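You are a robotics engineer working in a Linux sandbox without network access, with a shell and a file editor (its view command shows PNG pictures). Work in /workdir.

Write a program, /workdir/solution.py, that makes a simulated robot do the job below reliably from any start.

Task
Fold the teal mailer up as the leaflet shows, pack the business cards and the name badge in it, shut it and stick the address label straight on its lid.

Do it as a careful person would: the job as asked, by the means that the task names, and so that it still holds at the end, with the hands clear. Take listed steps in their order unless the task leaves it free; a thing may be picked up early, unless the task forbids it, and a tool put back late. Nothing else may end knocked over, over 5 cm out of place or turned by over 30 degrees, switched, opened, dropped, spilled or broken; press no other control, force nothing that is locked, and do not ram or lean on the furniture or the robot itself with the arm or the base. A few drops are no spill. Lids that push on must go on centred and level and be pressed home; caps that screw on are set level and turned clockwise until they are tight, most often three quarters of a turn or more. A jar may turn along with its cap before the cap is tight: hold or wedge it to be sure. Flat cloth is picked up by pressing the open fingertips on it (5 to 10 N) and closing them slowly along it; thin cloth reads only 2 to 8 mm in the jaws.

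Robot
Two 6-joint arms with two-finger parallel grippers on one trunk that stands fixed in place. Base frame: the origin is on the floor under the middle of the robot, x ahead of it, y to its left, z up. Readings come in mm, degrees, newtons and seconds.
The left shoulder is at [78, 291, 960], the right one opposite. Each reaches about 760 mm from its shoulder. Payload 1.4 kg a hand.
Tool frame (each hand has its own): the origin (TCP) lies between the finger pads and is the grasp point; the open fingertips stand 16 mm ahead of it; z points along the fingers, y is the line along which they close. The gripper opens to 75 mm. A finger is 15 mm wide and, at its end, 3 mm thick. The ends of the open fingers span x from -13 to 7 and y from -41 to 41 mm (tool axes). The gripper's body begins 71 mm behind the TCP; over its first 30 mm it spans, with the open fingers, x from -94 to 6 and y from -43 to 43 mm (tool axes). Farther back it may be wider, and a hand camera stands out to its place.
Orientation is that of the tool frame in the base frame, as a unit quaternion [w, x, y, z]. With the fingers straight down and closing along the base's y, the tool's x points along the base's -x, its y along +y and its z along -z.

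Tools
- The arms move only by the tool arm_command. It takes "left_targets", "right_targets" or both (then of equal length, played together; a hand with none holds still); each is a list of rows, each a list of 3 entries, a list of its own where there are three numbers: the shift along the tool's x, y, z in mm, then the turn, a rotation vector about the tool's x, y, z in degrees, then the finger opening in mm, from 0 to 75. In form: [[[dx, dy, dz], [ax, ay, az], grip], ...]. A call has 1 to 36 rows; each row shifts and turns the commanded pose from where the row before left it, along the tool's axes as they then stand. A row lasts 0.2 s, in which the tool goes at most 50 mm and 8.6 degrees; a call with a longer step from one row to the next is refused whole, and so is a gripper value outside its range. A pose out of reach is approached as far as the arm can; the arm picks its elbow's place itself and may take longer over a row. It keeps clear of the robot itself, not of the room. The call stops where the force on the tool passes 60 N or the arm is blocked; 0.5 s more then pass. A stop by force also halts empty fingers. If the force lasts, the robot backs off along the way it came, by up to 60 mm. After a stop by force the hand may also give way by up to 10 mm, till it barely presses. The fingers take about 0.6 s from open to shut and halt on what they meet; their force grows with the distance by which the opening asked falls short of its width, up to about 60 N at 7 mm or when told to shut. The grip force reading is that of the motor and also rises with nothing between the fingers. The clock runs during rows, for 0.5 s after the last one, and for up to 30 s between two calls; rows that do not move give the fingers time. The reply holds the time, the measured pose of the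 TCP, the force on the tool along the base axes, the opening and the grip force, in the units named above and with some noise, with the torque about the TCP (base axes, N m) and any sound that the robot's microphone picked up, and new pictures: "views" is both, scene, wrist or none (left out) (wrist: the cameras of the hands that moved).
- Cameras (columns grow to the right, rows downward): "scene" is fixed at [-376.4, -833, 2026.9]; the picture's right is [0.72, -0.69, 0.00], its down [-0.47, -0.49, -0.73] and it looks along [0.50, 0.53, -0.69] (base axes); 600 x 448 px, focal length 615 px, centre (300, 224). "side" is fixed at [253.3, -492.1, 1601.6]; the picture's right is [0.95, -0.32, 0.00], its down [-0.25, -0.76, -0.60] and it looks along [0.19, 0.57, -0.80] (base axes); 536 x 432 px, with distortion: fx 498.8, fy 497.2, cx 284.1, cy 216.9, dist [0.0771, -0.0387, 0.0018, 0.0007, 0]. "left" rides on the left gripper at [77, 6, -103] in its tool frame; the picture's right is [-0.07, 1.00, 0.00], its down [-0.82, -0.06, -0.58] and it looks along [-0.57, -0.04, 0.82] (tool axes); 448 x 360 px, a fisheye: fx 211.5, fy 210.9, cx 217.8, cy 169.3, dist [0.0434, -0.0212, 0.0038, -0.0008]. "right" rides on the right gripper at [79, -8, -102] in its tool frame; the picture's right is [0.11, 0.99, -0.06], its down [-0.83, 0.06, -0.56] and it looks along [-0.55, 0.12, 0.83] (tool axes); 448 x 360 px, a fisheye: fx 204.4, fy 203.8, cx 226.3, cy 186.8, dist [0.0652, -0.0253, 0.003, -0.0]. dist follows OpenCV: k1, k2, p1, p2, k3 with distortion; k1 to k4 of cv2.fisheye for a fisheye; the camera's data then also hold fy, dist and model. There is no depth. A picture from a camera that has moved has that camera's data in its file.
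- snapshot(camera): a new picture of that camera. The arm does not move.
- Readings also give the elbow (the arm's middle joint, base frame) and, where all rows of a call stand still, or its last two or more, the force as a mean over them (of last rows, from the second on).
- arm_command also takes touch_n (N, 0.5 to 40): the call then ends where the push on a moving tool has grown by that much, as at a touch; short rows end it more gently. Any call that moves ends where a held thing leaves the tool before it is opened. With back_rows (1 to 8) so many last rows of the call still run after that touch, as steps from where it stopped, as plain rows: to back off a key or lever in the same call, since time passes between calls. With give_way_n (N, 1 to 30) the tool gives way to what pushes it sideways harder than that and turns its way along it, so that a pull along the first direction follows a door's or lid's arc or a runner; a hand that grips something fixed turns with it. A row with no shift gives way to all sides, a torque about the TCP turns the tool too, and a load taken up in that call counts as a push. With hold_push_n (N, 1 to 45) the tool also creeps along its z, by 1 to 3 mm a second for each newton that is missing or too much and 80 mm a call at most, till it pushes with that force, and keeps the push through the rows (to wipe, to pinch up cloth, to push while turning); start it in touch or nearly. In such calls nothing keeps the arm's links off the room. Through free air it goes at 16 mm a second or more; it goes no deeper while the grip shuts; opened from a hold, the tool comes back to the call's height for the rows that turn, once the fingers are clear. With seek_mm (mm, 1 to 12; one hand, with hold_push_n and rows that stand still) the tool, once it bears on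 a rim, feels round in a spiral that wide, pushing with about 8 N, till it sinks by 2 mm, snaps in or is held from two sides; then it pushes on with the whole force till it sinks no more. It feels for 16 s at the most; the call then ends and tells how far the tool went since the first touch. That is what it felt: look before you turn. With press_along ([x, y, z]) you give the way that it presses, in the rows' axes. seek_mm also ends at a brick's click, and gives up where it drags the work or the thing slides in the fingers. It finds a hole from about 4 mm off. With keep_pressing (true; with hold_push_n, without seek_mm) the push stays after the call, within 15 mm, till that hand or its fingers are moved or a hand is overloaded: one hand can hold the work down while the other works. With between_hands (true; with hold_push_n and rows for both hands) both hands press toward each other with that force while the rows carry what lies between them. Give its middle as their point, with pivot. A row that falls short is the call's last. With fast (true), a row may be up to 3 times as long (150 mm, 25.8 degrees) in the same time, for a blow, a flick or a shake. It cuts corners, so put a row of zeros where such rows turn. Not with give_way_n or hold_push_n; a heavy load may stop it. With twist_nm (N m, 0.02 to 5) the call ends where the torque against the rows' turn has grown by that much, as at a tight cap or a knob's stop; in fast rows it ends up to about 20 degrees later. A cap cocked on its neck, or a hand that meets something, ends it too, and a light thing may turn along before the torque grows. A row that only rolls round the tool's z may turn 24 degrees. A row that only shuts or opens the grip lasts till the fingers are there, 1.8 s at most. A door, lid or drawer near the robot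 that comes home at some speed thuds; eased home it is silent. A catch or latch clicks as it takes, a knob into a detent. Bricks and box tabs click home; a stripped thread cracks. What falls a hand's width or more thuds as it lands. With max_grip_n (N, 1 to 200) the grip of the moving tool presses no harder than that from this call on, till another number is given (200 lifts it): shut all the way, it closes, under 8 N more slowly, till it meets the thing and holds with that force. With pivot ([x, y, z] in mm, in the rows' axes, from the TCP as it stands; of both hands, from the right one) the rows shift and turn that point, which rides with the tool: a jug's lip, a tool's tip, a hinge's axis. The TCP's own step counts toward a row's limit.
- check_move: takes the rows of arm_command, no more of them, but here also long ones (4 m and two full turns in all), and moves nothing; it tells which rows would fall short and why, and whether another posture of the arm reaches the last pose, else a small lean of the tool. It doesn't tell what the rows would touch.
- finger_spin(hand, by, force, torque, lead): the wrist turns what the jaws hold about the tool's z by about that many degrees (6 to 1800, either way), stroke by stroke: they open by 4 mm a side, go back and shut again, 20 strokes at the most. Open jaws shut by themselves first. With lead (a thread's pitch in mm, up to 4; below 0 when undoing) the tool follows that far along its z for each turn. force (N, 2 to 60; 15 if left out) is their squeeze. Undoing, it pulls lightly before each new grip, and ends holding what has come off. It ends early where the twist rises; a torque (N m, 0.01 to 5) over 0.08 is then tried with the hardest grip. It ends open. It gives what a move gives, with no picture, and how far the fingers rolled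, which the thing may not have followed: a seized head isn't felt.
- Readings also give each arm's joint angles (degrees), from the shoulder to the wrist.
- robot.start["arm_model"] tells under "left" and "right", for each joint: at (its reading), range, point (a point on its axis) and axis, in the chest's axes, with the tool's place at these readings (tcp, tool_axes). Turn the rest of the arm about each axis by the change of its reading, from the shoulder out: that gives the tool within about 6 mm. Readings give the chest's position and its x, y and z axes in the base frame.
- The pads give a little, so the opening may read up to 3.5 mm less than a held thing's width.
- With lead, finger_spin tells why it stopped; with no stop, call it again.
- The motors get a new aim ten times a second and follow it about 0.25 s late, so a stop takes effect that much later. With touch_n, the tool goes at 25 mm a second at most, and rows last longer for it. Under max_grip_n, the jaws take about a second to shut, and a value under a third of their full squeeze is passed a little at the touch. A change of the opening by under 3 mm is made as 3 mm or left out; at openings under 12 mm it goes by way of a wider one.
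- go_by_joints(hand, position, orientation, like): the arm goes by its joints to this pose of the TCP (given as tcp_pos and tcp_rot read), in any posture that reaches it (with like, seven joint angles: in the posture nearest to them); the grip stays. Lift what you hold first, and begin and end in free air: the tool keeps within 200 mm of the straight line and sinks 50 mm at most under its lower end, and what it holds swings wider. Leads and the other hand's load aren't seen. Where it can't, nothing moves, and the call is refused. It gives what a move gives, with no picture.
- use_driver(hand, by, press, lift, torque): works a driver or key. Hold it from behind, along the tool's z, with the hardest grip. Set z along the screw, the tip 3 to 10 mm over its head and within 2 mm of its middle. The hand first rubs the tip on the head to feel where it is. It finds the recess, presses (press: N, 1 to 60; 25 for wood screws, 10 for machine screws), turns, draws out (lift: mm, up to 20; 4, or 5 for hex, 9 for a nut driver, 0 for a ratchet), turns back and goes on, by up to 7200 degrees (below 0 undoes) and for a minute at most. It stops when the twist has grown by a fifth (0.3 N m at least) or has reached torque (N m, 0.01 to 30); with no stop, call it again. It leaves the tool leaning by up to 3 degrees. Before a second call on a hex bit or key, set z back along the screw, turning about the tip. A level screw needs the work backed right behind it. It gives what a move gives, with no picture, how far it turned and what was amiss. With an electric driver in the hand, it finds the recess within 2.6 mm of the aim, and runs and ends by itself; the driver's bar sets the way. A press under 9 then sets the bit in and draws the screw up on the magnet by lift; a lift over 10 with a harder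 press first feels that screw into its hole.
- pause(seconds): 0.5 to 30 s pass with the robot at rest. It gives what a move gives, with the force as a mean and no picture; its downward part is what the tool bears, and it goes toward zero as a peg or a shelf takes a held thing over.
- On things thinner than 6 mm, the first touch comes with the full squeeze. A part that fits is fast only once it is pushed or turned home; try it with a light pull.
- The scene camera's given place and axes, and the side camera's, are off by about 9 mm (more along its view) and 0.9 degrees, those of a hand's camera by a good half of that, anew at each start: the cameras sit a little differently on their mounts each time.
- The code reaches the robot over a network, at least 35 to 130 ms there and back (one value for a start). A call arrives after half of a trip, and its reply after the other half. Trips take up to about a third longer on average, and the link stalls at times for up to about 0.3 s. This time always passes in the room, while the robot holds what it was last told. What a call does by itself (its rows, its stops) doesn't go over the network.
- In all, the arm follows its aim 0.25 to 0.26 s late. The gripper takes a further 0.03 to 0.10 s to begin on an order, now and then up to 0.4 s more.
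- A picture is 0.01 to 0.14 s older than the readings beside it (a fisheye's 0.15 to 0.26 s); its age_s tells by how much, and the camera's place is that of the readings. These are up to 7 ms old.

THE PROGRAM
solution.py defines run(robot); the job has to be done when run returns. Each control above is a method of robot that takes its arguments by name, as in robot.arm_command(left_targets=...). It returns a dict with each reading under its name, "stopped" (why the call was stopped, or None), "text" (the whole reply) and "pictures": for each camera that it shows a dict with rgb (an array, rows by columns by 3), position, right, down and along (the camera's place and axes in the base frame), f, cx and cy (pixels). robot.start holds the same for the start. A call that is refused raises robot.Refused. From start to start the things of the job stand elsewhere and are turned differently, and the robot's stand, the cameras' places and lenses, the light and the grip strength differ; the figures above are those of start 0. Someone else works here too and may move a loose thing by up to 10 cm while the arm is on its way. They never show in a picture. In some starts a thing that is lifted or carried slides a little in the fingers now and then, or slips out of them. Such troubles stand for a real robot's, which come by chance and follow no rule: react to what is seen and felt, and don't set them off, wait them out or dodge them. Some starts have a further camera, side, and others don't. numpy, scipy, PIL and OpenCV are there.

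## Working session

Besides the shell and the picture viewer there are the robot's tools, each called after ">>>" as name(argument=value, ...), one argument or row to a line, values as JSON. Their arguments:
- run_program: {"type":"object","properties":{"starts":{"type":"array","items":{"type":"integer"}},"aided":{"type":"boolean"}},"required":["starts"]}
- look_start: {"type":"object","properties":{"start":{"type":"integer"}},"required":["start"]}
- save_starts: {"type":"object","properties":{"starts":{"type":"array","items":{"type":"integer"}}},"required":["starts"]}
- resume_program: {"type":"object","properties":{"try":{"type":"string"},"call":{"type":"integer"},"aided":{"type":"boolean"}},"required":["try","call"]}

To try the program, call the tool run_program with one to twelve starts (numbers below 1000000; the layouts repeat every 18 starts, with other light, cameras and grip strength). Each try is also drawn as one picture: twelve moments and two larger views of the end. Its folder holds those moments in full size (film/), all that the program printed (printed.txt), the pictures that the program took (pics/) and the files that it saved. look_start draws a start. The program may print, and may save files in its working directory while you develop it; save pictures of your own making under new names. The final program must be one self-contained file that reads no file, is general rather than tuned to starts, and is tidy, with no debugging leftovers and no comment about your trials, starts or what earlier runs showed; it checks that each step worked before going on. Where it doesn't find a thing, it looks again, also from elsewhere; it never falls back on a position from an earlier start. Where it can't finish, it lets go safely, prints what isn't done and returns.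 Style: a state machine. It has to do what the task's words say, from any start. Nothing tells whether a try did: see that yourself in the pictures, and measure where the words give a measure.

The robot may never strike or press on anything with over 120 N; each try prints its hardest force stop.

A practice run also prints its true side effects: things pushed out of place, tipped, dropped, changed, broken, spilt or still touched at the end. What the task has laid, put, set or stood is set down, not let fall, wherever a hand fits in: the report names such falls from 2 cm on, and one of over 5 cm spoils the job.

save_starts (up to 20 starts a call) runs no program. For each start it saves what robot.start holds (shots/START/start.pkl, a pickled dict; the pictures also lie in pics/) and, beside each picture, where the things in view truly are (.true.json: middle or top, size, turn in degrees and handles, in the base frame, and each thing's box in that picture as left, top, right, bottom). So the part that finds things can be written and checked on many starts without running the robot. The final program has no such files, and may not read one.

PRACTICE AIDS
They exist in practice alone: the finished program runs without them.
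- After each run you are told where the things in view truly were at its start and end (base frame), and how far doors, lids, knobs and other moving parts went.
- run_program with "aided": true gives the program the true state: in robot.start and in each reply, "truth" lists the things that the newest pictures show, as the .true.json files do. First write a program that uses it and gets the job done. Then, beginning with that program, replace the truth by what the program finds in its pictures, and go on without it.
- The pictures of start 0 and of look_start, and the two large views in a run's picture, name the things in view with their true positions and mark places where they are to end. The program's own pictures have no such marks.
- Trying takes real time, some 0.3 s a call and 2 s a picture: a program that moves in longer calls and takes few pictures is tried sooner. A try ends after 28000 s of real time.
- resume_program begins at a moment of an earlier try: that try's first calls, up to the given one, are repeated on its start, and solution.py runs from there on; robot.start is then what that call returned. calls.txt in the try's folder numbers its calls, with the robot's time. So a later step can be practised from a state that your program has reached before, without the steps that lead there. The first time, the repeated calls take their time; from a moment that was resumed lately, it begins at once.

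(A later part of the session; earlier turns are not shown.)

```bash
cd /workdir/s && cat 80_job.py
```

```text
# ---------------------------------------------------------------------------- the state machine

SITES = np.array(list(itertools.product(np.arange(335, 486, 15.0), np.arange(-240, 241, 24.0), np.arange(-114, -65, 8.0))))
OVERHANG = 21           # of the front wall over the bench's edge, for the first fold
LABEL_SEAT = shift(15, 0, WALL + CARD)
PACKING_TILTS, OVER_WALL = (36, 32, 40), 68
PATIENCE = 12           # setbacks that one state may have


class Job:
    """Each state is a method that does a part of the job, or sees it done, and names the next state."""

    def __init__(self, robot):
        self.bench = Bench()
        self.hands = Hands(robot, self.bench)
        self.eyes, self.worker = Eyes(self.hands), Worker(self.hands)
        self.slider = Slider(self.worker)
        self.state, self.visits, self.shaken = 'survey', Counter(), False
        self.peaks, self.locked, self.packed = {}, set(), set()

    @property
    def mailer(self):
        return self.bench.mailer

    def run(self):
        while self.state != 'done':
            self.visits[self.state] += 1
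            if self.visits[self.state] > PATIENCE:
                print(f'Not finished: stopped at the step "{self.state}".')
                break
            self.advance()

    def advance(self):
        try:
            if self.shaken:
                self.recover()
            self.state = getattr(self, self.state)()
        except Setback as setback:
            print(f'{self.state}: {setback}')
            self.shaken = True

    def recover(self):
        """Frees the hands after a setback and looks at the mailer anew."""
        self.free_hands()
        if self.mailer:
            self.eyes.watch(PANEL)
        self.shaken = False

    def free_hands(self):
        right = self.hands[RIGHT]
        if right.load and abs(right.width - right.load.size[Y]) > 6:
            self.eyes.note(right.load._replace(pose=shift(*place(right.pose)[:2], self.bench.height + right.load.size[Z])))
            right.load = None
        for hand in sorted(HANDS, key=lambda hand: -place(self.hands[hand].pose)[Z]):
            if self.hands[hand].load is None:
                self.worker.withdraw(hand)

    # ---- choosing where to work

    def loose_items(self):
        return [self.bench.things[name] for name in ITEMS if name not in self.packed]

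    def site_costs(self, sites):
        """How poor these places are for the mailer as it is, whatever is to be done there."""
        points = carry(sites, self.mailer.moved(np.eye(4)).edges()[0][::5])
        gaps = self.bench.distance(points, (MAILER,) + ITEMS).min(1)
        crowding = sum(distance_to_block(points, *item.block()).min(1) < 15 for item in self.loose_items())
        return 3 * np.maximum(15 - gaps, 0) + 8 * crowding

    def best_site(self, scripts, sites, fits_here, leans=LEANS):
        """The best pose for the mailer (None: where it is) and the best of the scripts to play there."""
        x, y = place(sites)[:, X], place(sites)[:, Y]
        costs = self.site_costs(sites)
        liking = 0.06 * np.abs(x - 395) + 0.025 * np.abs(y) + 0.12 * np.abs(yaw_of(sites) + 90 - 0.6 * atan(y, x))
        few = np.argsort(costs + liking)[:90:2]
        sites, costs = sites[few], costs[few] + 6 + 0.5 * liking[few]
        if fits_here:
            sites, costs = np.concatenate([sites, self.mailer.pose[None]]), np.r_[costs, 0]
        totals = np.array([costs + self.worker.judge_at_mailer(script, sites, leans)[0] + 2 * rank for rank, script in enumerate(scripts)])
        choice, site = np.unravel_index(totals.argmin(), totals.shape)
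        LOG('site', choice, place(sites[site]), yaw_of(sites[site]), totals.min(), totals[:, -1] if fits_here else '')
        return None if fits_here and site == len(sites) - 1 else sites[site], choice

    def bring_mailer(self, scripts, leans=LEANS):
        """Takes the mailer to where one of the scripts can be played, and tells which."""
        def supported(poses):
            floor = carry(poses, [(x, -HALF_DEPTH, 0) for x in (-HALF_WIDTH, HALF_WIDTH)])
            return self.bench.inset(floor).min(-1)

        sites = shift(SITES[:, 0], SITES[:, 1], place(self.mailer.pose)[Z]) @ turn(Z, SITES[:, 2])
        site, choice = self.best_site(scripts, sites[supported(sites) > 10], supported(self.mailer.pose) > 0, leans)
        if site is not None:
            self.carry_mailer(site)
        return choice

    def work_on_mailer(self, scripts, later=()):
        return self.perform(scripts[self.bring_mailer([script + list(later) for script in scripts])], later)

    def perform(self, script, later=(), path=None, leans=LEANS):
        """Makes room for a script and for the mailer's path, and plays the script; gives the hands' leans."""
        frame = self.mailer.pose
        leans = self.worker.judge_at_mailer(script + list(later), frame, leans)[1]
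        sweeps = self.worker.sweeps(script, frame, leans)
        self.make_room(np.vstack(list(sweeps.values()) + ([] if path is None else [self.swept_by(path)])))
        for hand in sweeps:
            self.hands.make_way(hand, frame @ key_ways(script, hand)[0])
        LOG('leans', leans)
        self.worker.play(script, frame, leans)
        return leans

    def swept_by(self, path):
        points = carry(path, self.mailer.moved(np.eye(4)).edges()[0][::4]).reshape(-1, 3)
        return np.c_[points, np.full(len(points), 4)]

    def carry_mailer(self, site):
        here = self.mailer.pose
        scripts = [carry_script(hand, self.mailer, inv(here) @ site) for hand in HANDS]
        script = min(scripts, key=lambda script: self.worker.judge_at_mailer(script, here)[0])
        self.perform(script, path=blend(here, site, np.linspace(0, 1, 8)))
        self.bench.mailer = self.mailer.moved(site)
        self.eyes.watch()

    def make_room(self, spheres):
        """Sets aside the items that lie in the way of these spheres (x, y, z, radius)."""
        for item in self.loose_items():
            if (distance_to_block(spheres[:, :3], *item.block()) - spheres[:, 3]).min() < 10:
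                self.set_aside(item.name, spheres)

    # ---- handling the items

    def easiest(self, options, frame, ignoring, limit=20):
        """Of (cost, script, ...) tuples, the one with the least cost and strain, or None."""
        costs = [option[0] + self.worker.judge(option[1], frame, ignoring)[0] for option in options]
        LOG('easiest', np.argmin(costs), min(costs), options[np.argmin(costs)][0])
        return options[np.argmin(costs)] if min(costs) < limit else None

    def pick_up(self, item, tilts):
        """Picks an item up, if a grip with one of these tilts is in reach; tells the grip or None."""
        options = [(rank, pick_script(RIGHT, item, on_item(item, half_turn, tilt)), half_turn, tilt)
                   for rank, tilt in enumerate(tilts) for half_turn in (0, 180)]
        flat = (MAILER,) if self.mailer['front'] < 20 else ()
        best = self.easiest(options, item.pose, (item.name,) + flat)
        if best is None:
            return None
        _, script, half_turn, tilt = best
        self.worker.play(script[:1], item.pose)
        self.eyes.confirm(item.name, RIGHT)
        self.hands[RIGHT].squeeze = GENTLE_SQUEEZE
        self.worker.play(script[1:], item.pose)
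        hold = on_item(item, 0, tilt)
        self.hands[RIGHT].load = item._replace(pose=inv(hold) @ turn(Z, half_turn))
        del self.bench.things[item.name]
        return hold

    def put_down(self, hold, seat, depth):
        item = self.hands[RIGHT].load
        self.worker.play(put_script(RIGHT, item, hold, depth), seat)
        self.hands[RIGHT].load, self.hands[RIGHT].squeeze = None, FULL_SQUEEZE
        self.eyes.note(item._replace(pose=seat @ hold @ item.pose))

    def rake(self, item):
        out = place(item.pose) - SHOULDER[RIGHT]
        options = [(abs(aside) / 5 + tilt / 10, rake_script(RIGHT, item, atan(out[Y], out[X]) - yaw_of(item.pose) + aside, tilt, roll))
                   for aside in (0, -15, 15) for tilt in range(20, 61, 4) for roll in (0, 90, -90)]
        best = self.easiest(options, item.pose, (item.name,), 60)
        if best is None:
            raise Setback(f'the {item.name} cannot be reached')
        self.worker.play(best[1], item.pose)
        self.eyes.note(item._replace(pose=shift(*-90 * unit(out * [1, 1, 0])) @ item.pose))

    def set_aside(self, name, spheres):
        """Lays an item where it is easy to pick up and clear of these spheres."""
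        self.hands.park(LEFT)
        for _ in range(4):
            item = self.eyes.find(name, RIGHT)
            hold = self.pick_up(item, (20, 30, 10, 0, 38, -10, 45))
            if hold is not None:
                break
            self.rake(item)
        else:
            raise Setback(f'the {name} cannot be picked up')
        spots = level_points(np.arange(260, 640, 15.0), np.arange(-620, 60, 15.0), self.bench.height + item.size[Z]).reshape(-1, 3)
        out = (spots - SHOULDER[RIGHT]) * [1, 1, 0]
        seats = shift(*spots.T) @ turn(Z, atan(out[:, Y], out[:, X]))
        corners = carry(seats, item._replace(pose=np.eye(4)).corners()[1::2])
        low = spheres[spheres[:, Z] - spheres[:, 3] < self.bench.height + 40]
        room = np.min([self.bench.distance(corners).min(1), self.bench.distance(spots) - 25, self.bench.inset(corners).min(1) + 15,
                       [(distance_to_block(low[:, :3], seat, item.size / 2) - low[:, 3]).min() for seat in seats]], 0)
        costs = (0.03 * np.maximum(55 - room, 0) ** 2 + 0.04 * np.abs(norm(out, axis=1) - 430) + 0.01 * spots[:, Y]
                 + self.worker.judge(put_script(RIGHT, item, hold, 35), seats, ())[0])
        LOG('aside', name, spots[costs.argmin()], costs.min(), room[costs.argmin()])
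        self.put_down(hold, seats[costs.argmin()], 35)

    def lock_side(self, hand, leans):
        """Levers on a rolled side wall till its tabs click, and lets it go; tells whether they did."""
        arm, clicks = self.hands[hand], self.hands.clicks
        for step in lever_steps(hand):
            home = self.hands.clicks >= clicks + 2
            self.worker.play([step], self.mailer.pose, leans)
            if home:
                break
        self.hands.wait(6)
        slid = place(arm.pose - self.mailer.pose @ astride_side(hand, 98, 31, 0))
        self.bench.mailer = self.mailer.moved(shift(*slid[:2], 0) @ self.mailer.pose)
        self.hands.let_go(hand, 18)
        self.worker.play(leave_side(hand, arm.width), self.mailer.pose, leans)
        return self.hands.clicks > clicks

    def next_peak(self, crease, usual, wanted, most):
        """How far to overbend a crease: as usual at first, then by what the last bend fell short."""
        if crease in self.peaks and self.mailer[crease] > wanted - 30:
            usual = max(usual, self.peaks[crease] + (wanted - self.mailer[crease]) / SPRING)
        self.peaks[crease] = min(usual, most)
        return self.peaks[crease]

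    # ---- the states

    def survey(self):
        self.eyes.survey()
        return 'lay_out_blank'

    def lay_out_blank(self):
        """Slides the blank till its front wall juts out over the bench's edge, and makes the first fold."""
        def overhangs(poses):
            return -self.bench.inset(carry(poses, [(x, -HALF_DEPTH - WALL, 0) for x in (-50, 50)]))

        if self.mailer['front'] > 50:
            return 'lift_lid'
        facing_edge = turn(Z, yaw_of(self.bench.corner) - 90)
        sites = shift(400, np.arange(-260, 261, 10.0), place(self.mailer.pose)[Z]) @ facing_edge
        sites = sites @ shift(0, overhangs(sites).mean(1) - OVERHANG, 0)
        scripts = [first_fold_script(hand, self.mailer, tilt) for tilt in (30, 26, 22, 19) for hand in HANDS]
        here = overhangs(self.mailer.pose)
        ready = here.min() > 14 or (self.mailer['front'] > 30 and abs(wrap(yaw_of(self.mailer.pose) + 90)) < 40)
        site, choice = self.best_site(scripts, sites, ready, LEANS[:3])
        if site is None:
            self.perform(scripts[choice], leans=LEANS[:3])
            self.peaks['front'] = FIRST_PEAK
            self.eyes.watch(['front'])
        else:
            path = self.slider.path(site)
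            self.make_room(self.swept_by(path) + [0, 0, 0, 10])
            self.slider.slide(path)
            self.eyes.watch()
        return 'lay_out_blank'

    def lift_lid(self):
        if self.mailer['back'] > 16:
            return 'fold_back'
        self.work_on_mailer([lift_lid_script(hand, self.mailer) for hand in (RIGHT, LEFT)])
        self.eyes.watch(['back', 'front'])
        return 'lift_lid'

    def fold_back(self):
        if self.mailer['back'] > 86 or (self.mailer['back'] > 75 and self.peaks.get('back') == 176):
            return 'fold_front'
        peak = self.next_peak('back', 164, 90, 176)
        self.work_on_mailer([back_script(hand, self.mailer, peak, 90) for hand in (RIGHT, LEFT)])
        self.eyes.watch(['back', 'front'])
        return 'fold_back'

    def fold_front(self):
        if self.mailer['front'] > 83 or (self.mailer['front'] > 75 and self.peaks['front'] == 168):
            return 'fold_ears' if self.mailer['back'] > 80 or self.peaks['back'] == 176 else 'fold_back'
        peak = self.next_peak('front', 135, 87, 168)
        self.work_on_mailer([front_script(hand, self.mailer, peak, 87) for hand in HANDS])
        self.eyes.watch(['front'])
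        return 'fold_front'

    def fold_ears(self):
        for hand in HANDS:
            peaks = {end: self.next_peak(f'{hand} {end} ear', usual, 93, 162) for end, usual in (('back', 154), ('front', 144))
                     if hand not in self.locked and self.mailer[f'{hand} {end} ear'] < 84}
            if peaks:
                self.work_on_mailer([ears_script(hand, self.mailer, peaks)])
                self.eyes.watch([f'{hand} back ear', f'{hand} front ear'])
                return 'fold_ears'
        return 'fold_sides'

    def fold_sides(self):
        if not self.locked and self.mailer['back'] < 84.5 and self.visits['fold_sides'] % 2:
            self.work_on_mailer([back_script(hand, self.mailer, 112, 90) for hand in (RIGHT, LEFT)])
            self.eyes.watch(['back'])
            return 'fold_sides'
        for hand in (RIGHT, LEFT):
            if hand not in self.locked:
                leans = self.work_on_mailer([side_script(hand, self.mailer)], lever_steps(hand)[:4])
                clicked = self.lock_side(hand, leans)
                self.eyes.watch([f'{hand} {part}' for part in ('outer', 'top', 'inner')])
                if clicked and self.mailer[f'{hand} outer'] > 80:
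                    self.locked.add(hand)
                return 'fold_sides'
        return 'pack'

    def pack(self):
        for item in self.loose_items():
            seat = seat_in_mailer(item)
            self.bring_mailer([put_script(RIGHT, item, on_item(item, 0, PACKING_TILTS[0]), OVER_WALL, seat)], NO_LEAN)
            self.hands.park(LEFT)
            hold = self.pick_up(self.eyes.find(item.name, RIGHT), PACKING_TILTS)
            if hold is None:
                self.set_aside(item.name, self.swept_by(self.mailer.pose[None]))
                return 'pack'
            self.eyes.watch(hands=[LEFT])
            self.hands.park(LEFT)
            self.put_down(hold, self.mailer.pose @ seat, OVER_WALL)
            self.packed.add(item.name)
            self.eyes.watch()
            return 'pack'
        return 'fold_wings'

    def fold_wings(self):
        for hand in HANDS:
            if self.mailer[f'{hand} wing'] < 92:
                self.work_on_mailer([wing_script(hand, self.mailer, self.next_peak(f'{hand} wing', 174, 98, 195))])
                self.eyes.watch([f'{hand} wing'])
                return 'fold_wings'
        return 'fold_flap'

    def fold_flap(self):
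        if self.mailer['flap'] > 45:
            return 'shut'
        self.work_on_mailer([flap_script(hand, self.mailer, 110) for hand in HANDS])
        self.eyes.watch(['flap'])
        return 'fold_flap'

    def shut(self):
        if self.mailer['lid'] > 70:
            return 'stick_label'
        self.work_on_mailer([shut_script(hand, self.mailer) for hand in (RIGHT, LEFT)])
        self.eyes.watch(['lid', 'flap'])
        return 'shut'

    def stick_label(self):
        self.hands.park(RIGHT)
        label = self.eyes.find(LABEL, LEFT)
        options = []
        for swing, side in itertools.product(range(-75, 76, 15), (1, -1)):
            seats = self.mailer.pose @ LABEL_SEAT @ turn(Z, np.array([90, -90]))
            strains = self.worker.judge(sum(lay_script(LEFT, swing, side), []), seats, (MAILER,) + ITEMS)[0]
            options += [(strains.min() + 0.25 * abs(swing) + 0.4 * (pitch - 30), peel_script(LEFT, swing, pitch, side),
                         swing, side, (90, -90)[strains.argmin()], pitch) for pitch in range(30, 56, 5)]
        _, peel, swing, side, yaw, pitch = self.easiest(options, label.pose, (LABEL,), np.inf)
        LOG('label', swing, side, yaw, pitch)
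        self.worker.play(peel, label.pose)
        self.hands[LEFT].load = label._replace(pose=inv(on_label(-27, 0, swing, 0, side)))
        del self.bench.things[LABEL]
        seat = self.mailer.pose @ LABEL_SEAT @ turn(Z, yaw)
        hover, lay, leave = lay_script(LEFT, swing, side)
        self.worker.play(hover + lay, seat)
        self.hands[LEFT].load = None
        high, on = (leaning(RIGHT, *place(LABEL_SEAT @ turn(Z, yaw) @ shift(16, 0, z)), 0.9) for z in (35, 1))
        self.worker.play([Step(RIGHT, [Way(high), Way(on), Way(on, force=down(6))], True)], self.mailer.pose)
        self.worker.play(leave, seat)
        self.worker.play([Step(RIGHT, [Way(on), Way(high)])], self.mailer.pose)
        self.hands.park(LEFT)
        for x, y in ((-5, 0), (-28, -16), (-28, 16), (28, 16), (28, -16)):
            self.worker.play(press_steps(RIGHT, *place(LABEL_SEAT @ turn(Z, yaw) @ shift(x, y, 0))[:2], 5), self.mailer.pose)
        self.eyes.watch()
        return 'done'


def run(robot):
    Job(robot).run()
```

```bash
cd /workdir/s && cat 70_moves.py
```

```text
# ------------------------------------------------------------------- moves in the mailer's frame

Step = namedtuple('Step', 'hand ways routed width rest folds', defaults=(False, None, 0, {}))
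Step.__doc__ = """Part of a script. routed: the first waypoint is reached on a planned way. width: the
opening that has to be read after it. rest: seconds to wait then. folds: the creases' new angles."""
ONE_WALL, DOUBLE_WALL = (0.4, 5.0), (3.0, 16.0)
SPRING = 0.58           # the part of a bend that stays in a crease
FIRST_PEAK = 118        # leaves the front wall low enough for the lid to swing over it
SET_TIME = 12           # how long a crease is held overbent


def tip(x, y, z, along, camera=(0, -1, 0)):
    """A fingertip pose, by its place, the way the fingers point and the side the camera is on."""
    return shift(x, y, z) @ facing(along, camera)


def down(newtons):
    return 0, 0, -newtons


def leaning(hand, x, y, z, lean):
    """A pose with the jaws closing along y and the hand leaning out to its own side."""
    return tip(x, y, z, (-SIDE[hand] * lean, 0, -1), (SIDE[hand], 0, 0))


def hold_down(hand, x, y, opening, force=(0, 0, -11)):
    """Steps that press the card to the bench, and that leave it."""
    high, low, on = (leaning(hand, SIDE[hand] * x, y, z, 0.8) for z in (70, 9, 1))
    return ([Step(hand, [Way(high, opening), Way(low, opening, speed=20), Way(on, opening), Way(on, opening, force)], True)],
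            [Step(hand, [Way(on, opening), Way(high, opening, speed=20)])])


def pinch(hand, pose, opening=34, distance=60):
    return [Step(hand, [Way(pose @ shift(0, 0, -distance), opening), Way(pose, opening)] + [Way(pose)] * 4, True, ONE_WALL)]


def unpinch(hand, pose, opening=26, distance=60):
    return [Step(hand, [Way(pose)] + [Way(pose, opening)] * 3 + [Way(pose @ shift(0, 0, -distance), opening, speed=18)])]


def on_front_wall(hand, angle):
    return shift(0, -HALF_DEPTH, 0) @ turn(X, 90 - angle) @ leaning(hand, SIDE[hand] * 52, 0, 32, 0.75)


def carry_script(hand, mailer, move):
    """Takes the mailer by its front wall and sets it down so much farther on."""
    hold, raised = on_front_wall(hand, mailer['front']), shift(0, 0, 5)
    return pinch(hand, hold) + [Step(hand, [Way(raised @ hold), Way(raised @ move @ hold)], width=ONE_WALL)] + unpinch(hand, move @ hold)


def first_fold_script(hand, mailer, tilt):
    """One open finger's flat lifts the jutting edge of the front wall; then the jaws shut on it and twist it on."""
    def at(angle, opening=0.0, push=0.0, out=0.0, above=0.0):
        edge = place(shift(SIDE[hand] * 36, -HALF_DEPTH - out, above) @ turn(X, -angle) @ shift(0, -WALL, 0))
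        depth = np.interp(angle, (62, 78), (min(WIDE_OPEN * sin(tilt) - 4, 25), 24))
        slope = np.interp(angle + 2 * above, (0, 78, 180), (tilt, 12, -90))
        return Way(shift(*edge) @ turn(X, slope) @ leaning(hand, 0, opening / 2, -depth, 0.35), opening, (0, push, 0), 12 if out else 6)

    hold, leave = hold_down(OTHER[hand], 0, 40, 52, (0, -2.5, -22))
    start, rest = np.clip(mailer['front'], 0, 60), 66
    lift = [at(a, np.interp(a, (20, 78), (WIDE_OPEN, 20)), np.interp(a, (12, 45, 78), (6, 3.5, 2.3))) for a in np.linspace(start, 78, 8)]
    return (hold + [Step(hand, [at(start, lift[0].grip, 0, 7, above) for above in (42, 20, 0)] + lift[:1] + lift
                         + [at(78, 10, 2)] * 2 + [at(78)] * 3, True, ONE_WALL)]
            + leave + [Step(OTHER[hand], [Way(leaning(OTHER[hand], -SIDE[hand] * 120, 0, 110, 0.8), 44, speed=24)]),
                       Step(hand, [at(angle) for angle in np.linspace(78, FIRST_PEAK, 5)], width=ONE_WALL, rest=SET_TIME),
                       Step(hand, [at(angle) for angle in np.linspace(FIRST_PEAK, 78, 4)], folds={'front': rest})] + unpinch(hand, at(78).pose))


def front_script(hand, mailer, peak, rest):
    """A fingertip bends the front wall over, while the other hand holds the blank."""
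    def at(angle, above=0.0):
        point = shift(-SIDE[hand] * 30, -HALF_DEPTH, above) @ turn(X, -angle) @ shift(0, -40, -3)
        return Way(tip(*place(point), (-SIDE[hand] * 0.55, 0.3, -1), (SIDE[hand], 0, 0)), speed=10)

    hold, leave = hold_down(OTHER[hand], 180, 10, 64)
    start = mailer['front'] - 32
    return hold + [Step(hand, [at(start, 55)] + [at(a) for a in np.linspace(start, peak, 10)], True, rest=SET_TIME),
                   Step(hand, [at(a) for a in np.linspace(peak, rest - 30, 5)] + [at(rest - 30, 50)], folds={'front': rest})] + leave


def under_flap(hand, angle, x=60, above=0.0):
    radius, s, ahead = np.interp(angle, (132, 160), (188, 115)), SIDE[hand], np.interp(angle, (60, 90), (0.45, 0.1))
    return tip(s * x, HALF_DEPTH + radius * cos(angle) + 8 * sin(angle), radius * sin(angle) - 20 * max(cos(angle), 0) + above,
               (-s * 0.7, ahead, -np.interp(angle, (8, 20, 28, 52), (0.6, 0.15, 0.25, 0.6))), (-s * ahead, -0.7, 0))


def lift_lid_script(hand, mailer):
    """One hand tips the blank up by its front wall, so that the other gets under the flap and raises it."""
    other, s = OTHER[hand], SIDE[hand]
    wall = on_front_wall(other, mailer['front'])
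    tipped = shift(-s * 220, 0, 3) @ turn(Y, -s * 7.5) @ shift(s * 220, 0, 0) @ wall
    hold, leave = hold_down(other, 55, -5, 40)
    return (pinch(other, wall)
            + [Step(hand, [Way(under_flap(hand, 8, 122, 70))], True),
               Step(hand, [Way(under_flap(hand, 8, 122))]),
               Step(other, [Way(tipped, speed=9)], width=ONE_WALL),
               Step(hand, [Way(under_flap(hand, 8)), Way(under_flap(hand, 20), speed=9)]),
               Step(other, [Way(wall, speed=9)])]
            + unpinch(other, wall) + hold
            + [Step(hand, [Way(under_flap(hand, a), speed=16) for a in range(28, 89, 12)], rest=6),
               Step(hand, [Way(under_flap(hand, a), speed=20) for a in (70, 50, 30)] + [Way(under_flap(hand, 30, 125))], folds={'back': 40})]
            + leave)


def back_script(hand, mailer, peak, rest):
    """Bends the back wall over, with the lid as a lever."""
    hold, leave = hold_down(OTHER[hand], 192, 5, 60)
    start = max(mailer['back'] - 8, 9)
    return hold + [Step(hand, [Way(under_flap(hand, start, 135)), Way(under_flap(hand, start))]
                        + [Way(under_flap(hand, a), speed=20) for a in np.linspace(start, peak, 12)], True, rest=SET_TIME + 8),
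                   Step(hand, [Way(under_flap(hand, a), speed=20) for a in np.linspace(peak, rest - 20, 8)]
                        + [Way(under_flap(hand, rest - 20, 135), speed=20)], folds={'back': rest})] + leave


def ear_steps(hand, end, start, peak):
    """A fingertip sweeps an ear round its crease, low down where the card is stiffest."""
    s, k = SIDE[hand], {'front': -1, 'back': 1}[end]

    def at(angle, out=0.0, above=0.0):
        if end == 'front':
            along = -s * 0.8, np.interp(angle, (60, 132), (0.75, 0.35)), -1
        else:
            along = -s * np.interp(angle, (100, 130), (0.9, 0.45)), np.interp(angle, (30, 62, 100, 130), (0.1, 0.6, 0.8, 1.1)), -1
        radius = np.interp(angle, (100, 132), (38, 42))
        return Way(tip(s * (98.4 + radius * cos(angle) + out), k * (HALF_DEPTH - radius * sin(angle)), 12 + above, along), speed=10)

    first = start - 36
    return [Step(hand, [at(first, 60, 22), at(first, 35)] + [at(a) for a in np.linspace(first, peak, 8)], True, rest=SET_TIME),
            Step(hand, [at(a) for a in np.linspace(peak, 55, 4)] + [at(55, 60, 22)], folds={f'{hand} {end} ear': 90})]


def ears_script(hand, mailer, peaks):
    other = OTHER[hand]
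    wall, upright = on_front_wall(other, mailer['front']), on_front_wall(other, 88)
    steps = pinch(other, wall) + [Step(other, [Way(upright, force=down(5))])]
    for end, peak in peaks.items():
        steps += ear_steps(hand, end, mailer[f'{hand} {end} ear'], peak)
    return steps + unpinch(other, wall)


def astride_side(hand, x, z, lean):
    """A pose with the jaws closing across a side wall, leaning out by so many degrees."""
    return tip(SIDE[hand] * x, 0, z, (-SIDE[hand] * sin(lean), 0.4, -cos(lean)))


def side_script(hand, mailer):
    """Gets under a side panel, stands it up and rolls its inner half down over the ears."""
    other, s = OTHER[hand], SIDE[hand]
    wall, upright = on_front_wall(other, mailer['front']), on_front_wall(other, 89)

    def under(angle, out=0.0):
        return Way(astride_side(hand, 103 + out + radius * cos(angle), radius * sin(angle), np.interp(angle, (40, 75), (63, 50))))

    def fork(lean, opening, z):
        return [Way(astride_side(hand, 102 - opening / 2 * cos(lean), z + opening / 2 * sin(lean), lean), opening, speed=8)] * 3

    steps, start, radius = pinch(other, wall), 40, 95
    if mailer[f'{hand} outer'] < 35:
        edge, roll = (HALF_WIDTH, 19) if mailer[f'{other} outer'] > 45 else (220, 13)
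        rolled = shift(-s * edge, 0, 0) @ turn(Y, -s * roll) @ shift(s * edge, 0, 0)
        steps += [Step(hand, [Way(astride_side(hand, 246, 64, 63))], True),
                  Step(other, [Way(upright), Way(rolled @ upright, speed=7)], width=ONE_WALL),
                  Step(hand, [under(start)])]
    else:
        start, radius = max(mailer[f'{hand} outer'] - 28, 20), 44
        steps += [Step(hand, [under(start, 45), under(start)], True)]
    return steps + [
        Step(other, [Way(upright, speed=6), Way(upright, force=down(5))], width=ONE_WALL),
        Step(hand, [under(a) for a in np.linspace(start, 90, 5)] + fork(50, 50, 45) + fork(25, 50, 45) + fork(5, 48, 40)
             + fork(0, 38, 28) + fork(0, 25, 29), folds={f'{hand} outer': 90, f'{hand} top': 87, f'{hand} inner': 93})
    ] + unpinch(other, upright) + [Step(other, [Way(leaning(other, -s * 170, -60, 120, 0.75), 26, speed=24)])]


def lever_steps(hand):
    """Squeezes the doubled side wall and leans on it more and more, which shears its tabs into their slots."""
    return [Step(hand, [Way(astride_side(hand, 98, 31, 2), speed=8)] * 5, width=DOUBLE_WALL)] + [
        Step(hand, [Way(astride_side(hand, 98 + 1.3 * lean, 31, -lean), 0, down(min(0.55 * lean, 15)), 8)])
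        for lean in (13, 20, 26, 31, 35, 39, 43, 47)]


def leave_side(hand, opening):
    return [Step(hand, [Way(astride_side(hand, 98, 34, 0), opening), Way(shift(0, -22, 0) @ astride_side(hand, 98, 90, 0), opening, speed=18)])]


def on_lid(hand, x, beyond, lean, lid=-3.0, twist=0.0):
    """A pinch on the raised lid, so far beyond the flap's crease."""
    crease = shift(SIDE[hand] * x, HALF_DEPTH + 1, WALL) @ turn(X, lid) @ shift(0, 0, LID_DEPTH)
    return crease @ turn(X, twist) @ leaning(hand, 0, 0, beyond, lean)


def wing_script(hand, mailer, peak):
    """One hand steadies the lid while the other's fingertip sweeps a wing round."""
    other, s = OTHER[hand], SIDE[hand]
    lid = mailer['back'] + mailer['lid'] - 90

    def at(angle, radius=36.0):
        heading = 17 + 0.4 * max(0, angle - 40)
        return Way(tip(s * (LID_HALF_WIDTH + radius * cos(angle)), 61 - radius * sin(angle), 120,
                       (-s * cos(heading), sin(heading), -0.4)), speed=10)

    first = mailer[f'{hand} wing'] - 45
    clear, hold = on_lid(other, 120, 36, 1.2, lid), on_lid(other, 55, -14, 1.2, lid)
    return [Step(other, [Way(clear, 45), Way(hold, 45)] + [Way(hold)] * 4 + [Way(on_lid(other, 55, -14, 1.2), force=down(3))], True, ONE_WALL),
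            Step(hand, [Way(shift(s * 55, 0, 0) @ at(first, 42).pose), at(first, 42)] + [at(a) for a in np.linspace(first + 20, peak, 9)],
                 True, rest=SET_TIME),
            Step(hand, [at(150), at(120, 42), at(85, 50), at(60, 90)], folds={f'{hand} wing': 97}),
            Step(other, [Way(hold)] + [Way(hold, 45)] * 3 + [Way(clear, 45, speed=18)])]


def flap_script(hand, mailer, peak):
    """Pinches the tuck flap and twists it forward."""
    def at(twist, lid=mailer['back'] + mailer['lid'] - 90):
        return on_lid(hand, 15, 16, 1.0, lid, twist)

    start, rest = mailer['flap'], 0.57 * peak
    bend = [Way(at(twist, np.interp(twist, (0, 60, 110), (-3, -12, -24))), 0, down(3), 8) for twist in np.linspace(start, peak, 5)]
    return (pinch(hand, at(start), 45, 85) + [Step(hand, bend, width=ONE_WALL, rest=SET_TIME, folds={'flap': rest})]
            + unpinch(hand, at(rest), 20, 75))


def shut_script(hand, mailer):
    """One finger behind the lid and one on the flap steer both down, while the other hand backs the box."""
    hinge = shift(-SIDE[hand] * 20, HALF_DEPTH, WALL)

    def by_flap(lid, flap, tilt, opening, push=0.0, above=0.0):
        near = place(hinge @ turn(X, lid) @ shift(0, 0, LID_DEPTH) @ turn(X, flap) @ shift(0, 2, 38))
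        return Way(shift(*near + above * UP) @ turn(X, tilt) @ leaning(hand, 0, opening / 2, 0, 0.3), opening, (0, push, 0), 7)

    def by_lid(lid, force=(0, 0, 0), above=0.0):
        far = place(hinge @ turn(X, lid) @ shift(0, 2, LID_DEPTH - 37))
        return Way(shift(*far + above * UP) @ leaning(hand, 0, -28, 0, 0.3), 56, force, 7 + above / 6)

    def behind(x, gap, z, push=0.0):
        return Way(tip(-s * x, HALF_DEPTH + 7 + gap, z, (s * 0.9, -0.1, -1)), 0, (0, -push, 0))

    other, s, flap, lid = OTHER[hand], SIDE[hand], mailer['flap'], mailer['back'] + mailer['lid'] - 90
    stages = [stage for stage in ((2, 112, 5, 42), (20, 115, 15, 38, 0.5), (45, 115, 25, 39, 1.2), (58, 115, 30, 41, 1.6)) if stage[0] > lid - 8]
    stages.append((70, 115, 32, 44, 1.6))
    return [Step(other, [behind(150, 30, 50), behind(35, 14, 12), behind(35, 0, 12, 0.3)], True),
            Step(hand, [by_flap(lid, flap, stages[0][2], 46 + lid / 2, above=above) for above in (35, 0)] + [by_flap(*stage) for stage in stages], True),
            Step(hand, [by_lid(75, (0, 0.6, 0)), by_lid(92), by_lid(92, down(6))], rest=SET_TIME),
            Step(hand, [by_lid(92), by_lid(92, above=70)], folds={'lid': 88, 'flap': 92}),
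            Step(other, [behind(35, 14, 12), behind(150, 30, 50)])]


def press_steps(hand, x, y, push, z=WALL + 2):
    high, on = (leaning(hand, x, y, z + above, 0.6) for above in (40, 0))
    return [Step(hand, [Way(high), Way(on), Way(on, force=down(push)), Way(on), Way(high, speed=20)], True)]
```

```bash
cd /workdir/s && cat 10_head.py 30_mailer.py 60_motion.py
```

```text
"""Folds the teal mailer, packs it, shuts it and labels it.

The job is a state machine (class Job, at the end of the file). Lengths are in mm, angles in
degrees, forces in N, and poses are 4x4 matrices. A hand's pose is that of its fingertips.
The mailer's frame lies in the middle of its floor: x to its right, y toward its lid, z up.
"""
import itertools
from collections import Counter, namedtuple

import cv2
import numpy as np
from scipy import ndimage, optimize
from scipy.sparse import csgraph, csr_matrix
from scipy.spatial.transform import Rotation

LEFT, RIGHT = 'left', 'right'
HANDS = (LEFT, RIGHT)
SIDE = {LEFT: -1, RIGHT: 1}
OTHER = {LEFT: RIGHT, RIGHT: LEFT}
X, Y, Z = 0, 1, 2
UP = np.array([0.0, 0.0, 1.0])
inv, norm = np.linalg.inv, np.linalg.norm


class Setback(Exception):
    """A step did not go as meant; the state machine clears the hands and looks again."""


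# ------------------------------------------------------------------------------------ geometry

def sin(degrees):
    return np.sin(np.radians(degrees))


def cos(degrees):
    return np.cos(np.radians(degrees))


def atan(y, x):
    return np.degrees(np.arctan2(y, x))


def wrap(degrees, period=360):
    return (degrees + period / 2) % period - period / 2


def unit(v):
    return np.asarray(v, float) / (norm(v, axis=-1, keepdims=True) + 1e-12)


def turn(axis, degrees):
    pose = np.zeros(np.shape(degrees) + (4, 4)) + np.eye(4)
    i, j = (axis + 1) % 3, (axis + 2) % 3
    pose[..., i, i] = pose[..., j, j] = cos(degrees)
    pose[..., j, i] = sin(degrees)
    pose[..., i, j] = -pose[..., j, i]
    return pose


def shift(x, y, z):
    pose = np.zeros(np.broadcast(x, y, z).shape + (4, 4)) + np.eye(4)
    pose[..., 0, 3], pose[..., 1, 3], pose[..., 2, 3] = x, y, z
    return pose


def spin(rotvec):
    pose = np.zeros(np.shape(rotvec)[:-1] + (4, 4)) + np.eye(4)
    pose[..., :3, :3] = Rotation.from_rotvec(np.radians(rotvec)).as_matrix()
    return pose


def rotvec_of(pose):
    return np.degrees(Rotation.from_matrix(pose[..., :3, :3]).as_rotvec())


def facing(z, x):
    """The orientation with this z axis and with its x axis as near to x as can be."""
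    pose = np.eye(4)
    pose[:3, 2] = unit(z)
    pose[:3, 1] = unit(np.cross(z, x))
    pose[:3, 0] = np.cross(pose[:3, 1], pose[:3, 2])
    return pose


def place(pose):
    return pose[..., :3, 3]


def yaw_of(pose):
    return atan(pose[..., 1, 0], pose[..., 0, 0])


def carry(pose, points):
    """Points (n, 3) given in a pose's frame, in the frame that holds the pose."""
    return np.asarray(points, float) @ np.swapaxes(pose[..., :3, :3], -1, -2) + pose[..., None, :3, 3]


def nudge(pose, change):
    """A pose shifted by change[:3] and turned about its own origin by change[3:]."""
    moved = spin(change[3:6]) @ pose
    moved[:3, 3] = place(pose) + change[:3]
    return moved


def blend(a, b, fractions):
    """Poses along the straight way from a to b."""
    fractions = np.asarray(fractions, float)[:, None]
    poses = a @ spin(fractions * rotvec_of(inv(a) @ b))
    poses[:, :3, 3] = place(a) + fractions * (place(b) - place(a))
    return poses


def apart(a, b):
    """Distance and angle between two poses."""
    return norm(place(a) - place(b)), norm(rotvec_of(inv(a) @ b))


def distance_to_block(points, pose, half_size):
    beyond = np.abs((points - place(pose)) @ pose[:3, :3]) - half_size
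    return norm(np.maximum(beyond, 0), axis=-1) + np.minimum(beyond.max(-1), 0)


def level_points(xs, ys, height):
    return np.stack(np.meshgrid(xs, ys, height, indexing='ij'), -1)[:, :, 0]


def along_edges(corners, step):
    """Points along a flat polygon's edges, and the outward normals there."""
    corners = np.c_[corners, np.zeros(len(corners))]
    ahead = np.roll(corners, -1, 0)
    sense = np.sign(np.cross(corners, ahead)[:, 2].sum())
    points, normals = [], []
    for a, b in zip(corners, ahead):
        count = max(1, int(norm(b - a) / step))
        points += [a + (b - a) * (k + 0.5) / count for k in range(count)]
        normals += [sense * np.cross(unit(b - a), UP)] * count
    return np.array(points), np.array(normals)


# ---------------------------------------------------------------------------------- the mailer

CARD = 2.2                                  # thickness
HALF_WIDTH, HALF_DEPTH, WALL = 100.6, 55.0, 57.8
LID_DEPTH, LID_HALF_WIDTH, FLAP = 107.9, 92.6, 51.8
BLANK_MIDDLE, BLANK_RADIUS = (0, 44, 0), 238.0      # the smallest circle round the flat blank
BLANK_BALANCE = (0, 58, 0)
Panel = namedtuple('Panel', 'name parent hinge axis corners')


def die_cut():
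    """The panels as they lie in the flat blank, each after the one that it hangs on."""
    def both_halves(half):
        return half + [(-x, y) for x, y in half[::-1] if x]

    forward, backward = np.array([1, 0, 0]), np.array([-1, 0, 0])
    panels = [
        Panel('floor', None, (0, 0, 0), forward, both_halves([(100.6, -55), (100.6, 55)])),
        Panel('front', 'floor', (0, -55, 0), backward,
              both_halves([(98.4, -55), (98.4, -112.7), (10, -112.7), (7, -105.7), (0, -102.7)])),
        Panel('back', 'floor', (0, 55, 0), forward, both_halves([(98.4, 55), (98.4, 112.8)])),
        Panel('lid', 'back', (0, 112.8, 0), forward, both_halves([(92.6, 112.8), (92.6, 220.7)])),
        Panel('flap', 'lid', (0, 220.7, 0), forward,
              both_halves([(87, 220.7), (87, 252), (85, 261), (78, 269), (68, 272.5)]))]
    ear = np.array([(98.4, 57.5), (146.7, 57.5), (146.7, 95.5), (122, 109.5), (98.4, 111.3)])
    wing = [(92.6, 115.5), (104, 118), (116, 126), (128, 140), (140, 158), (140, 198.5), (92.6, 216)]
    for side, s in SIDE.items():
        for name, parent, corners in (
                ('front ear', 'front', ear * [1, -1]), ('back ear', 'back', ear), ('wing', 'lid', wing),
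                ('outer', 'floor', [(100.6, -55), (158.8, -55), (158.8, 55), (100.6, 55)]),
                ('top', side + ' outer', [(158.8, -53), (163.7, -53), (163.7, 53), (158.8, 53)]),
                ('inner', side + ' top', [(163.7, -52.7), (220.3, -49), (220.3, 49), (163.7, 52.7)])):
            corners = np.array(corners) * [s, 1]
            panels.append(Panel(f'{side} {name}', parent, (corners[0, 0], 0, 0), np.array([0, -s, 0]), corners))
    return panels


PANELS = die_cut()
PANEL = {panel.name: index for index, panel in enumerate(PANELS)}
HINGES = np.array([panel.hinge for panel in PANELS], float)
HINGE_AXES = np.array([panel.axis for panel in PANELS], float)


def hangs_on(index):
    """The creases that move a panel."""
    parent = PANELS[index].parent
    return [index] + hangs_on(PANEL[parent]) if parent else []


MOVED_BY = np.array([[crease in hangs_on(index) for crease in PANEL.values()] for index in PANEL.values()])
EDGES = [along_edges(panel.corners, 4) for panel in PANELS]
EDGE_POINTS, EDGE_NORMALS = (np.vstack(part) for part in zip(*EDGES))
EDGE_PANEL = np.concatenate([[index] * len(points) for index, (points, _) in enumerate(EDGES)])


class Mailer:
    """The mailer's pose and the angle of each crease (0: flat)."""

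    def __init__(self, pose, angles=None):
        self.pose = pose
        self.angles = np.zeros(len(PANELS)) if angles is None else angles
        folds = shift(*HINGES.T) @ spin(HINGE_AXES * self.angles[:, None]) @ shift(*-HINGES.T)
        frames = []
        for panel, fold in zip(PANELS, folds):
            frames.append(frames[PANEL[panel.parent]] @ fold if panel.parent else pose)
        self.frames = np.array(frames)

    def __getitem__(self, name):
        return self.angles[PANEL[name]]

    def folded(self, changes):
        angles = self.angles.copy()
        for name, angle in changes.items():
            angles[PANEL[name]] = angle
        return Mailer(self.pose, angles)

    def moved(self, pose):
        return Mailer(pose, self.angles)

    def edges(self):
        """Points on all panels' edges, with the outward direction and the panel's normal."""
        frames = self.frames[EDGE_PANEL]
        points, outward = (np.einsum('nij,nj->ni', frames[:, :3, :3], v) for v in (EDGE_POINTS, EDGE_NORMALS))
        return points + place(frames), outward, frames[:, :3, 2]

    def blocks(self):
        blocks = []
        for panel, frame in zip(PANELS, self.frames):
            low, high = np.min(panel.corners, 0), np.max(panel.corners, 0)
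            blocks.append((frame @ shift(*(low + high) / 2, 0), np.r_[(high - low) / 2, CARD / 2]))
        return blocks


# -------------------------------------------------------------------------------------- moving

Way = namedtuple('Way', 'pose grip force speed', defaults=(0.0, (0, 0, 0), 12.0))
Way.__doc__ = """A waypoint: fingertip pose, opening, force to exert, and mm a row on the way there."""
ROW_SHIFT, ROW_TURN, CALL_ROWS = 48.0, 8.3, 36
FULL_SQUEEZE, GENTLE_SQUEEZE = 200, 12


class Arm:
    """One arm: what it was told, what it reads, and how its readings differ from the truth."""

    def __init__(self, hand, reply):
        self.hand = hand
        self.errors = ERROR_MEAN.copy()
        self.white = white_of(reply['pictures'][hand]['rgb'])
        self.squeeze = FULL_SQUEEZE
        self.load = None                        # the thing held, posed in the fingertips' frame
        self.read(reply)
        self.aim = Way(self.pose, WIDE_OPEN)
        self.restart()

    def read(self, reply):
        w, x, y, z = reply[self.hand + '_tcp_rot']
        self.reading = (shift(*reply[self.hand + '_tcp_pos']) @ spin(np.degrees(Rotation.from_quat([x, y, z, w]).as_rotvec()))
                        @ shift(0, 0, TIP_BEYOND_TCP))
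        self.joints = joints_for(self.hand, self.reading)[0]
        self.width, self.grip_force = reply[self.hand + '_gripper_width'], reply[self.hand + '_gripper_force']

    def restart(self):
        """Takes the measured pose as the commanded one, as the robot does after a stop."""
        self.command, self.wanted, self.lead = self.reading, self.joints, np.zeros(6)
        self.aim = Way(self.pose, self.aim.grip)

    @property
    def pose(self):
        return true_tip_pose(self.hand, self.joints, self.errors)

    def joints_to_reach(self, poses):
        """The motor angles at which the fingertips truly are at these poses."""
        joints = joints_for(self.hand, poses)[0]
        for _ in range(3):
            nominal = tip_pose(self.hand, joints) @ inv(true_tip_pose(self.hand, joints, self.errors)) @ poses
            joints = joints_for(self.hand, nominal)[0]
        return joints

    def view(self, picture):
        view = View(picture, self.white)
        view.hand, view.joints, view.reading = self.hand, self.joints, self.reading
        self.correct(view)
        return view

    def correct(self, view):
        view.pose = true_camera_pose(self.hand, view.joints, view.told_pose, self.errors)

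    def spheres(self, joints, grip, upper_arm=False):
        """The spheres that cover the arm and what it holds."""
        centres, radii = body_spheres(self.hand, joints, grip, upper_arm)
        if self.load is None:
            return centres, radii
        return np.concatenate([centres, carry(tip_pose(self.hand, joints), self.load.corners())], -2), np.r_[radii, [10] * 8]

    def commands(self, ways):
        """Poses to command for these row-sized steps, led ahead for friction and for the force."""
        joints = self.joints_to_reach(np.array([way.pose for way in ways]))
        frames = link_frames(self.hand, joints)
        torques = joint_torques(self.hand, frames, place(frames[:, 6]), [way.force for way in ways])
        led = joints + torques / JOINT_STIFFNESS
        for row, wanted in zip(led, joints):
            change = wanted - self.wanted
            self.lead = self.lead + np.clip(np.sign(change) * JOINT_DRAG - self.lead, -np.abs(change), np.abs(change))
            self.wanted = wanted
            row += self.lead
        self.aim = ways[-1]
        return tip_pose(self.hand, np.clip(led, JOINT_LOW + 0.7, JOINT_HIGH - 0.7))

    def row_toward(self, pose, grip):
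        """One row that goes as far toward a commanded pose as a row may, and whether it arrives."""
        tcp = shift(0, 0, -TIP_BEYOND_TCP)
        step = inv(self.command @ tcp) @ pose @ tcp
        offset, rotvec = place(step), rotvec_of(step)
        excess = max(1.0, norm(offset) / ROW_SHIFT, norm(rotvec) / ROW_TURN)
        self.command = self.command @ tcp @ shift(*offset / excess) @ spin(rotvec / excess) @ inv(tcp)
        return [(offset / excess).tolist(), (rotvec / excess).tolist(), float(np.clip(grip, 0, WIDE_OPEN))], excess == 1


def in_rows(starts, plans):
    """Cuts the hands' waypoints into steps of one row each, in step with each other."""
    steps = {hand: [] for hand in plans}
    last = dict(starts)
    for ways in zip(*plans.values()):
        legs = [(last[hand], way) for hand, way in zip(plans, ways)]
        count = 1
        for a, b in legs:
            distance, angle = apart(a.pose, b.pose)
            count = max(count, distance / b.speed, angle / min(7.5, 0.6 * b.speed), norm(np.subtract(a.force, b.force)) / 3)
        fractions = np.linspace(0, 1, int(np.ceil(count - 1e-6)) + 1)[1:]
        for hand, (a, b) in zip(plans, legs):
            steps[hand] += [Way(pose, b.grip, a.force + part * np.subtract(b.force, a.force))
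                            for pose, part in zip(blend(a.pose, b.pose, fractions), fractions)]
            last[hand] = b
    return steps


def lookout(hand, x, y, height):
    out = np.array([x - SHOULDER[hand][X], y - SHOULDER[hand][Y], 0])
    return shift(x, y, height) @ facing(-UP + unit(out) * (norm(out) - 220) / 400, -out)


class Hands:
    """Both arms, moved in true fingertip poses and kept clear of what the bench model holds."""

    def __init__(self, robot, bench):
        self.robot, self.bench = robot, bench
        self.arms = {hand: Arm(hand, robot.start) for hand in HANDS}
        self.random = np.random.default_rng(0)
        self.clicks = 0

    def __getitem__(self, hand):
        return self.arms[hand]

    def take(self, reply):
        for arm in self.arms.values():
            if arm.hand + '_tcp_pos' in reply:
                arm.read(reply)
        self.clicks += str(reply.get('heard', '')).count('click')
        return reply

    def look(self, hand):
        return self[hand].view(self.take(self.robot.snapshot(camera=hand))['pictures'][hand])

    def wait(self, seconds):
        self.take(self.robot.pause(seconds=seconds))

    def play(self, steps):
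        """Sends row-sized steps in one call; tells how many of them were done."""
        commands = {hand: self[hand].commands(ways) for hand, ways in steps.items()}
        rows, origins = {hand: [] for hand in steps}, []
        done = 0
        while done < len(next(iter(steps.values()))) and len(origins) < CALL_ROWS:
            arrived = True
            for hand, ways in steps.items():
                row, there = self[hand].row_toward(commands[hand][done], ways[done].grip)
                rows[hand].append(row)
                arrived &= there
            origins.append(done)
            done += arrived
        reply = self.take(self.robot.arm_command(max_grip_n=min(self[hand].squeeze for hand in rows),
                                                 **{hand + '_targets': rows[hand] for hand in rows}))
        short = [hand for hand in steps if any(key.startswith(hand) and 'reach' in key for key in reply)]
        if not reply['stopped'] and not short:
            return done
        for hand in HANDS if reply['stopped'] else short:
            self[hand].restart()
        if 'left the tool' not in str(reply['stopped']):
            raise Setback(reply['stopped'] or 'a pose was out of reach')
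        row = [int(word) for word in reply['stopped'].split() if word.isdigit()] + [1]
        return origins[min(row[0], len(origins)) - 1] + 1

    def together(self, plans):
        """Moves the hands through their waypoints, of which each has equally many."""
        steps = in_rows({hand: self[hand].aim for hand in plans}, plans)
        while any(steps.values()):
            done = self.play({hand: ways[:CALL_ROWS] for hand, ways in steps.items()})
            steps = {hand: ways[done:] for hand, ways in steps.items()}

    def follow(self, hand, ways):
        self.together({hand: ways})

    def settle(self, hand, tolerance=1.5):
        """Leads the command on, in free air, till the hand has really arrived."""
        arm = self[hand]
        for _ in range(2):
            if apart(arm.pose, arm.aim.pose)[0] < tolerance:
                return
            arm.lead = np.clip(arm.lead + 0.8 * (arm.wanted - arm.joints), -1.5, 1.5)
            self.follow(hand, [arm.aim])

    def let_go(self, hand, slack):
        """Halves a hand's push and squeeze without moving it, opens the jaws, and ends the push."""
        arm = self[hand]
        here, opening = arm.pose, min(arm.width + slack, WIDE_OPEN)
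        eased = Way(blend(arm.aim.pose, here, [0.55])[0], max(arm.width - 3.2, arm.aim.grip), 0.5 * np.array(arm.aim.force))
        self.follow(hand, [eased] * 2 + [eased._replace(grip=opening)] * 3 + [Way(here, opening)])

    def clearance(self, hand, joints, grip):
        """The least gap between an arm at these angles and anything else."""
        other = self[OTHER[hand]]
        spheres = self[hand].spheres(joints, grip)
        return np.minimum(self.bench.clearance(*spheres),
                          sphere_gap(spheres, other.spheres(joints_for(other.hand, other.pose)[0], other.width, True)))

    def route(self, hand, goal, grip, margin):
        """A clear way through joint space to a pose, as a list of joint angles, or None."""
        ends = np.array([self[hand].aim.pose, goal])
        count = 260
        vias = blend(*ends, np.clip(self.random.uniform(-0.3, 1.3, count), 0, 1))
        vias[:, :3, 3] += (self.random.normal([-20, -30 * SIDE[hand], 70], 70, (count, 3))
                           * self.random.uniform(0.2, 1.6, (count, 1)))
        backed = [pose for d in (25, 60, 110) for end in ends for pose in (shift(0, 0, d) @ end, end @ shift(0, 0, -d))]
        nodes, reach = joints_for(hand, np.concatenate([ends, backed, vias]))
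        gaps = self.clearance(hand, nodes, grip)

        def is_clear(joints):
            away = norm(place(tip_pose(hand, joints))[:, None] - place(ends), axis=-1)
            return self.clearance(hand, joints, grip) > np.minimum((gaps[:2] - 3 + 0.2 * away).min(1), margin)

        nodes = nodes[(is_clear(nodes) & (reach > 7)) | (np.arange(len(nodes)) < 2)]
        tips = place(tip_pose(hand, nodes))
        lengths = norm(tips[:, None] - tips, axis=-1) + 2 * np.abs(nodes[:, None] - nodes).max(-1)
        costs, checked = lengths + 60, set()
        for _ in range(500):
            total, before = csgraph.dijkstra(costs, indices=0, return_predecessors=True)
            if np.isinf(total[1]):
                break
            chain = [1]
            while chain[0]:
                chain.insert(0, before[chain[0]])
            for a, b in zip(chain, chain[1:]):
                if (a, b) not in checked and not is_clear(np.linspace(nodes[a], nodes[b], int(lengths[a, b] / 14) + 3)).all():
                    costs[a, b] = costs[b, a] = np.inf
                    costs[:, [node for node in (a, b) if node > 1]] += 12
                    break
                checked.add((a, b))
            else:
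                return nodes[chain]
        return None

    def go(self, hand, pose, grip=None, speed=36.0):
        """Takes a hand through free air to a pose."""
        grip = self[hand].aim.grip if grip is None else grip
        if joints_for(hand, pose)[1] < -3:
            raise Setback('a pose is out of reach')
        for margin in (22, 12, 6):
            route = self.route(hand, pose, grip, margin)
            if route is not None:
                break
        else:
            raise Setback('there is no clear way')
        poses = tip_pose(hand, np.vstack([np.linspace(a, b, 120) for a, b in zip(route, route[1:])]))
        steps = inv(poses[:-1]) @ poses[1:]
        effort = np.r_[0, np.cumsum(np.maximum(norm(place(steps), axis=1) / speed, norm(rotvec_of(steps), axis=1) / 7.2))]
        paces = np.r_[0.35, 0.7, np.ones(int(effort[-1])), 0.6, 0.3, 0.1]
        marks = np.searchsorted(effort, np.cumsum(paces)[:-1] / paces.sum() * effort[-1])
        self.follow(hand, [Way(step, grip, speed=ROW_SHIFT) for step in list(poses[marks]) + [pose]])

    def park(self, hand):
        self.go(hand, lookout(hand, 300, -380 * SIDE[hand], 1020))

    def make_way(self, hand, poses):
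        """Parks the other hand if it is in the way of these poses."""
        other = self[OTHER[hand]]
        spheres = self[hand].spheres(joints_for(hand, poses)[0], WIDE_OPEN / 2, True)
        if sphere_gap(spheres, other.spheres(other.joints, other.width, True)).min() < 25:
            self.park(other.hand)
```

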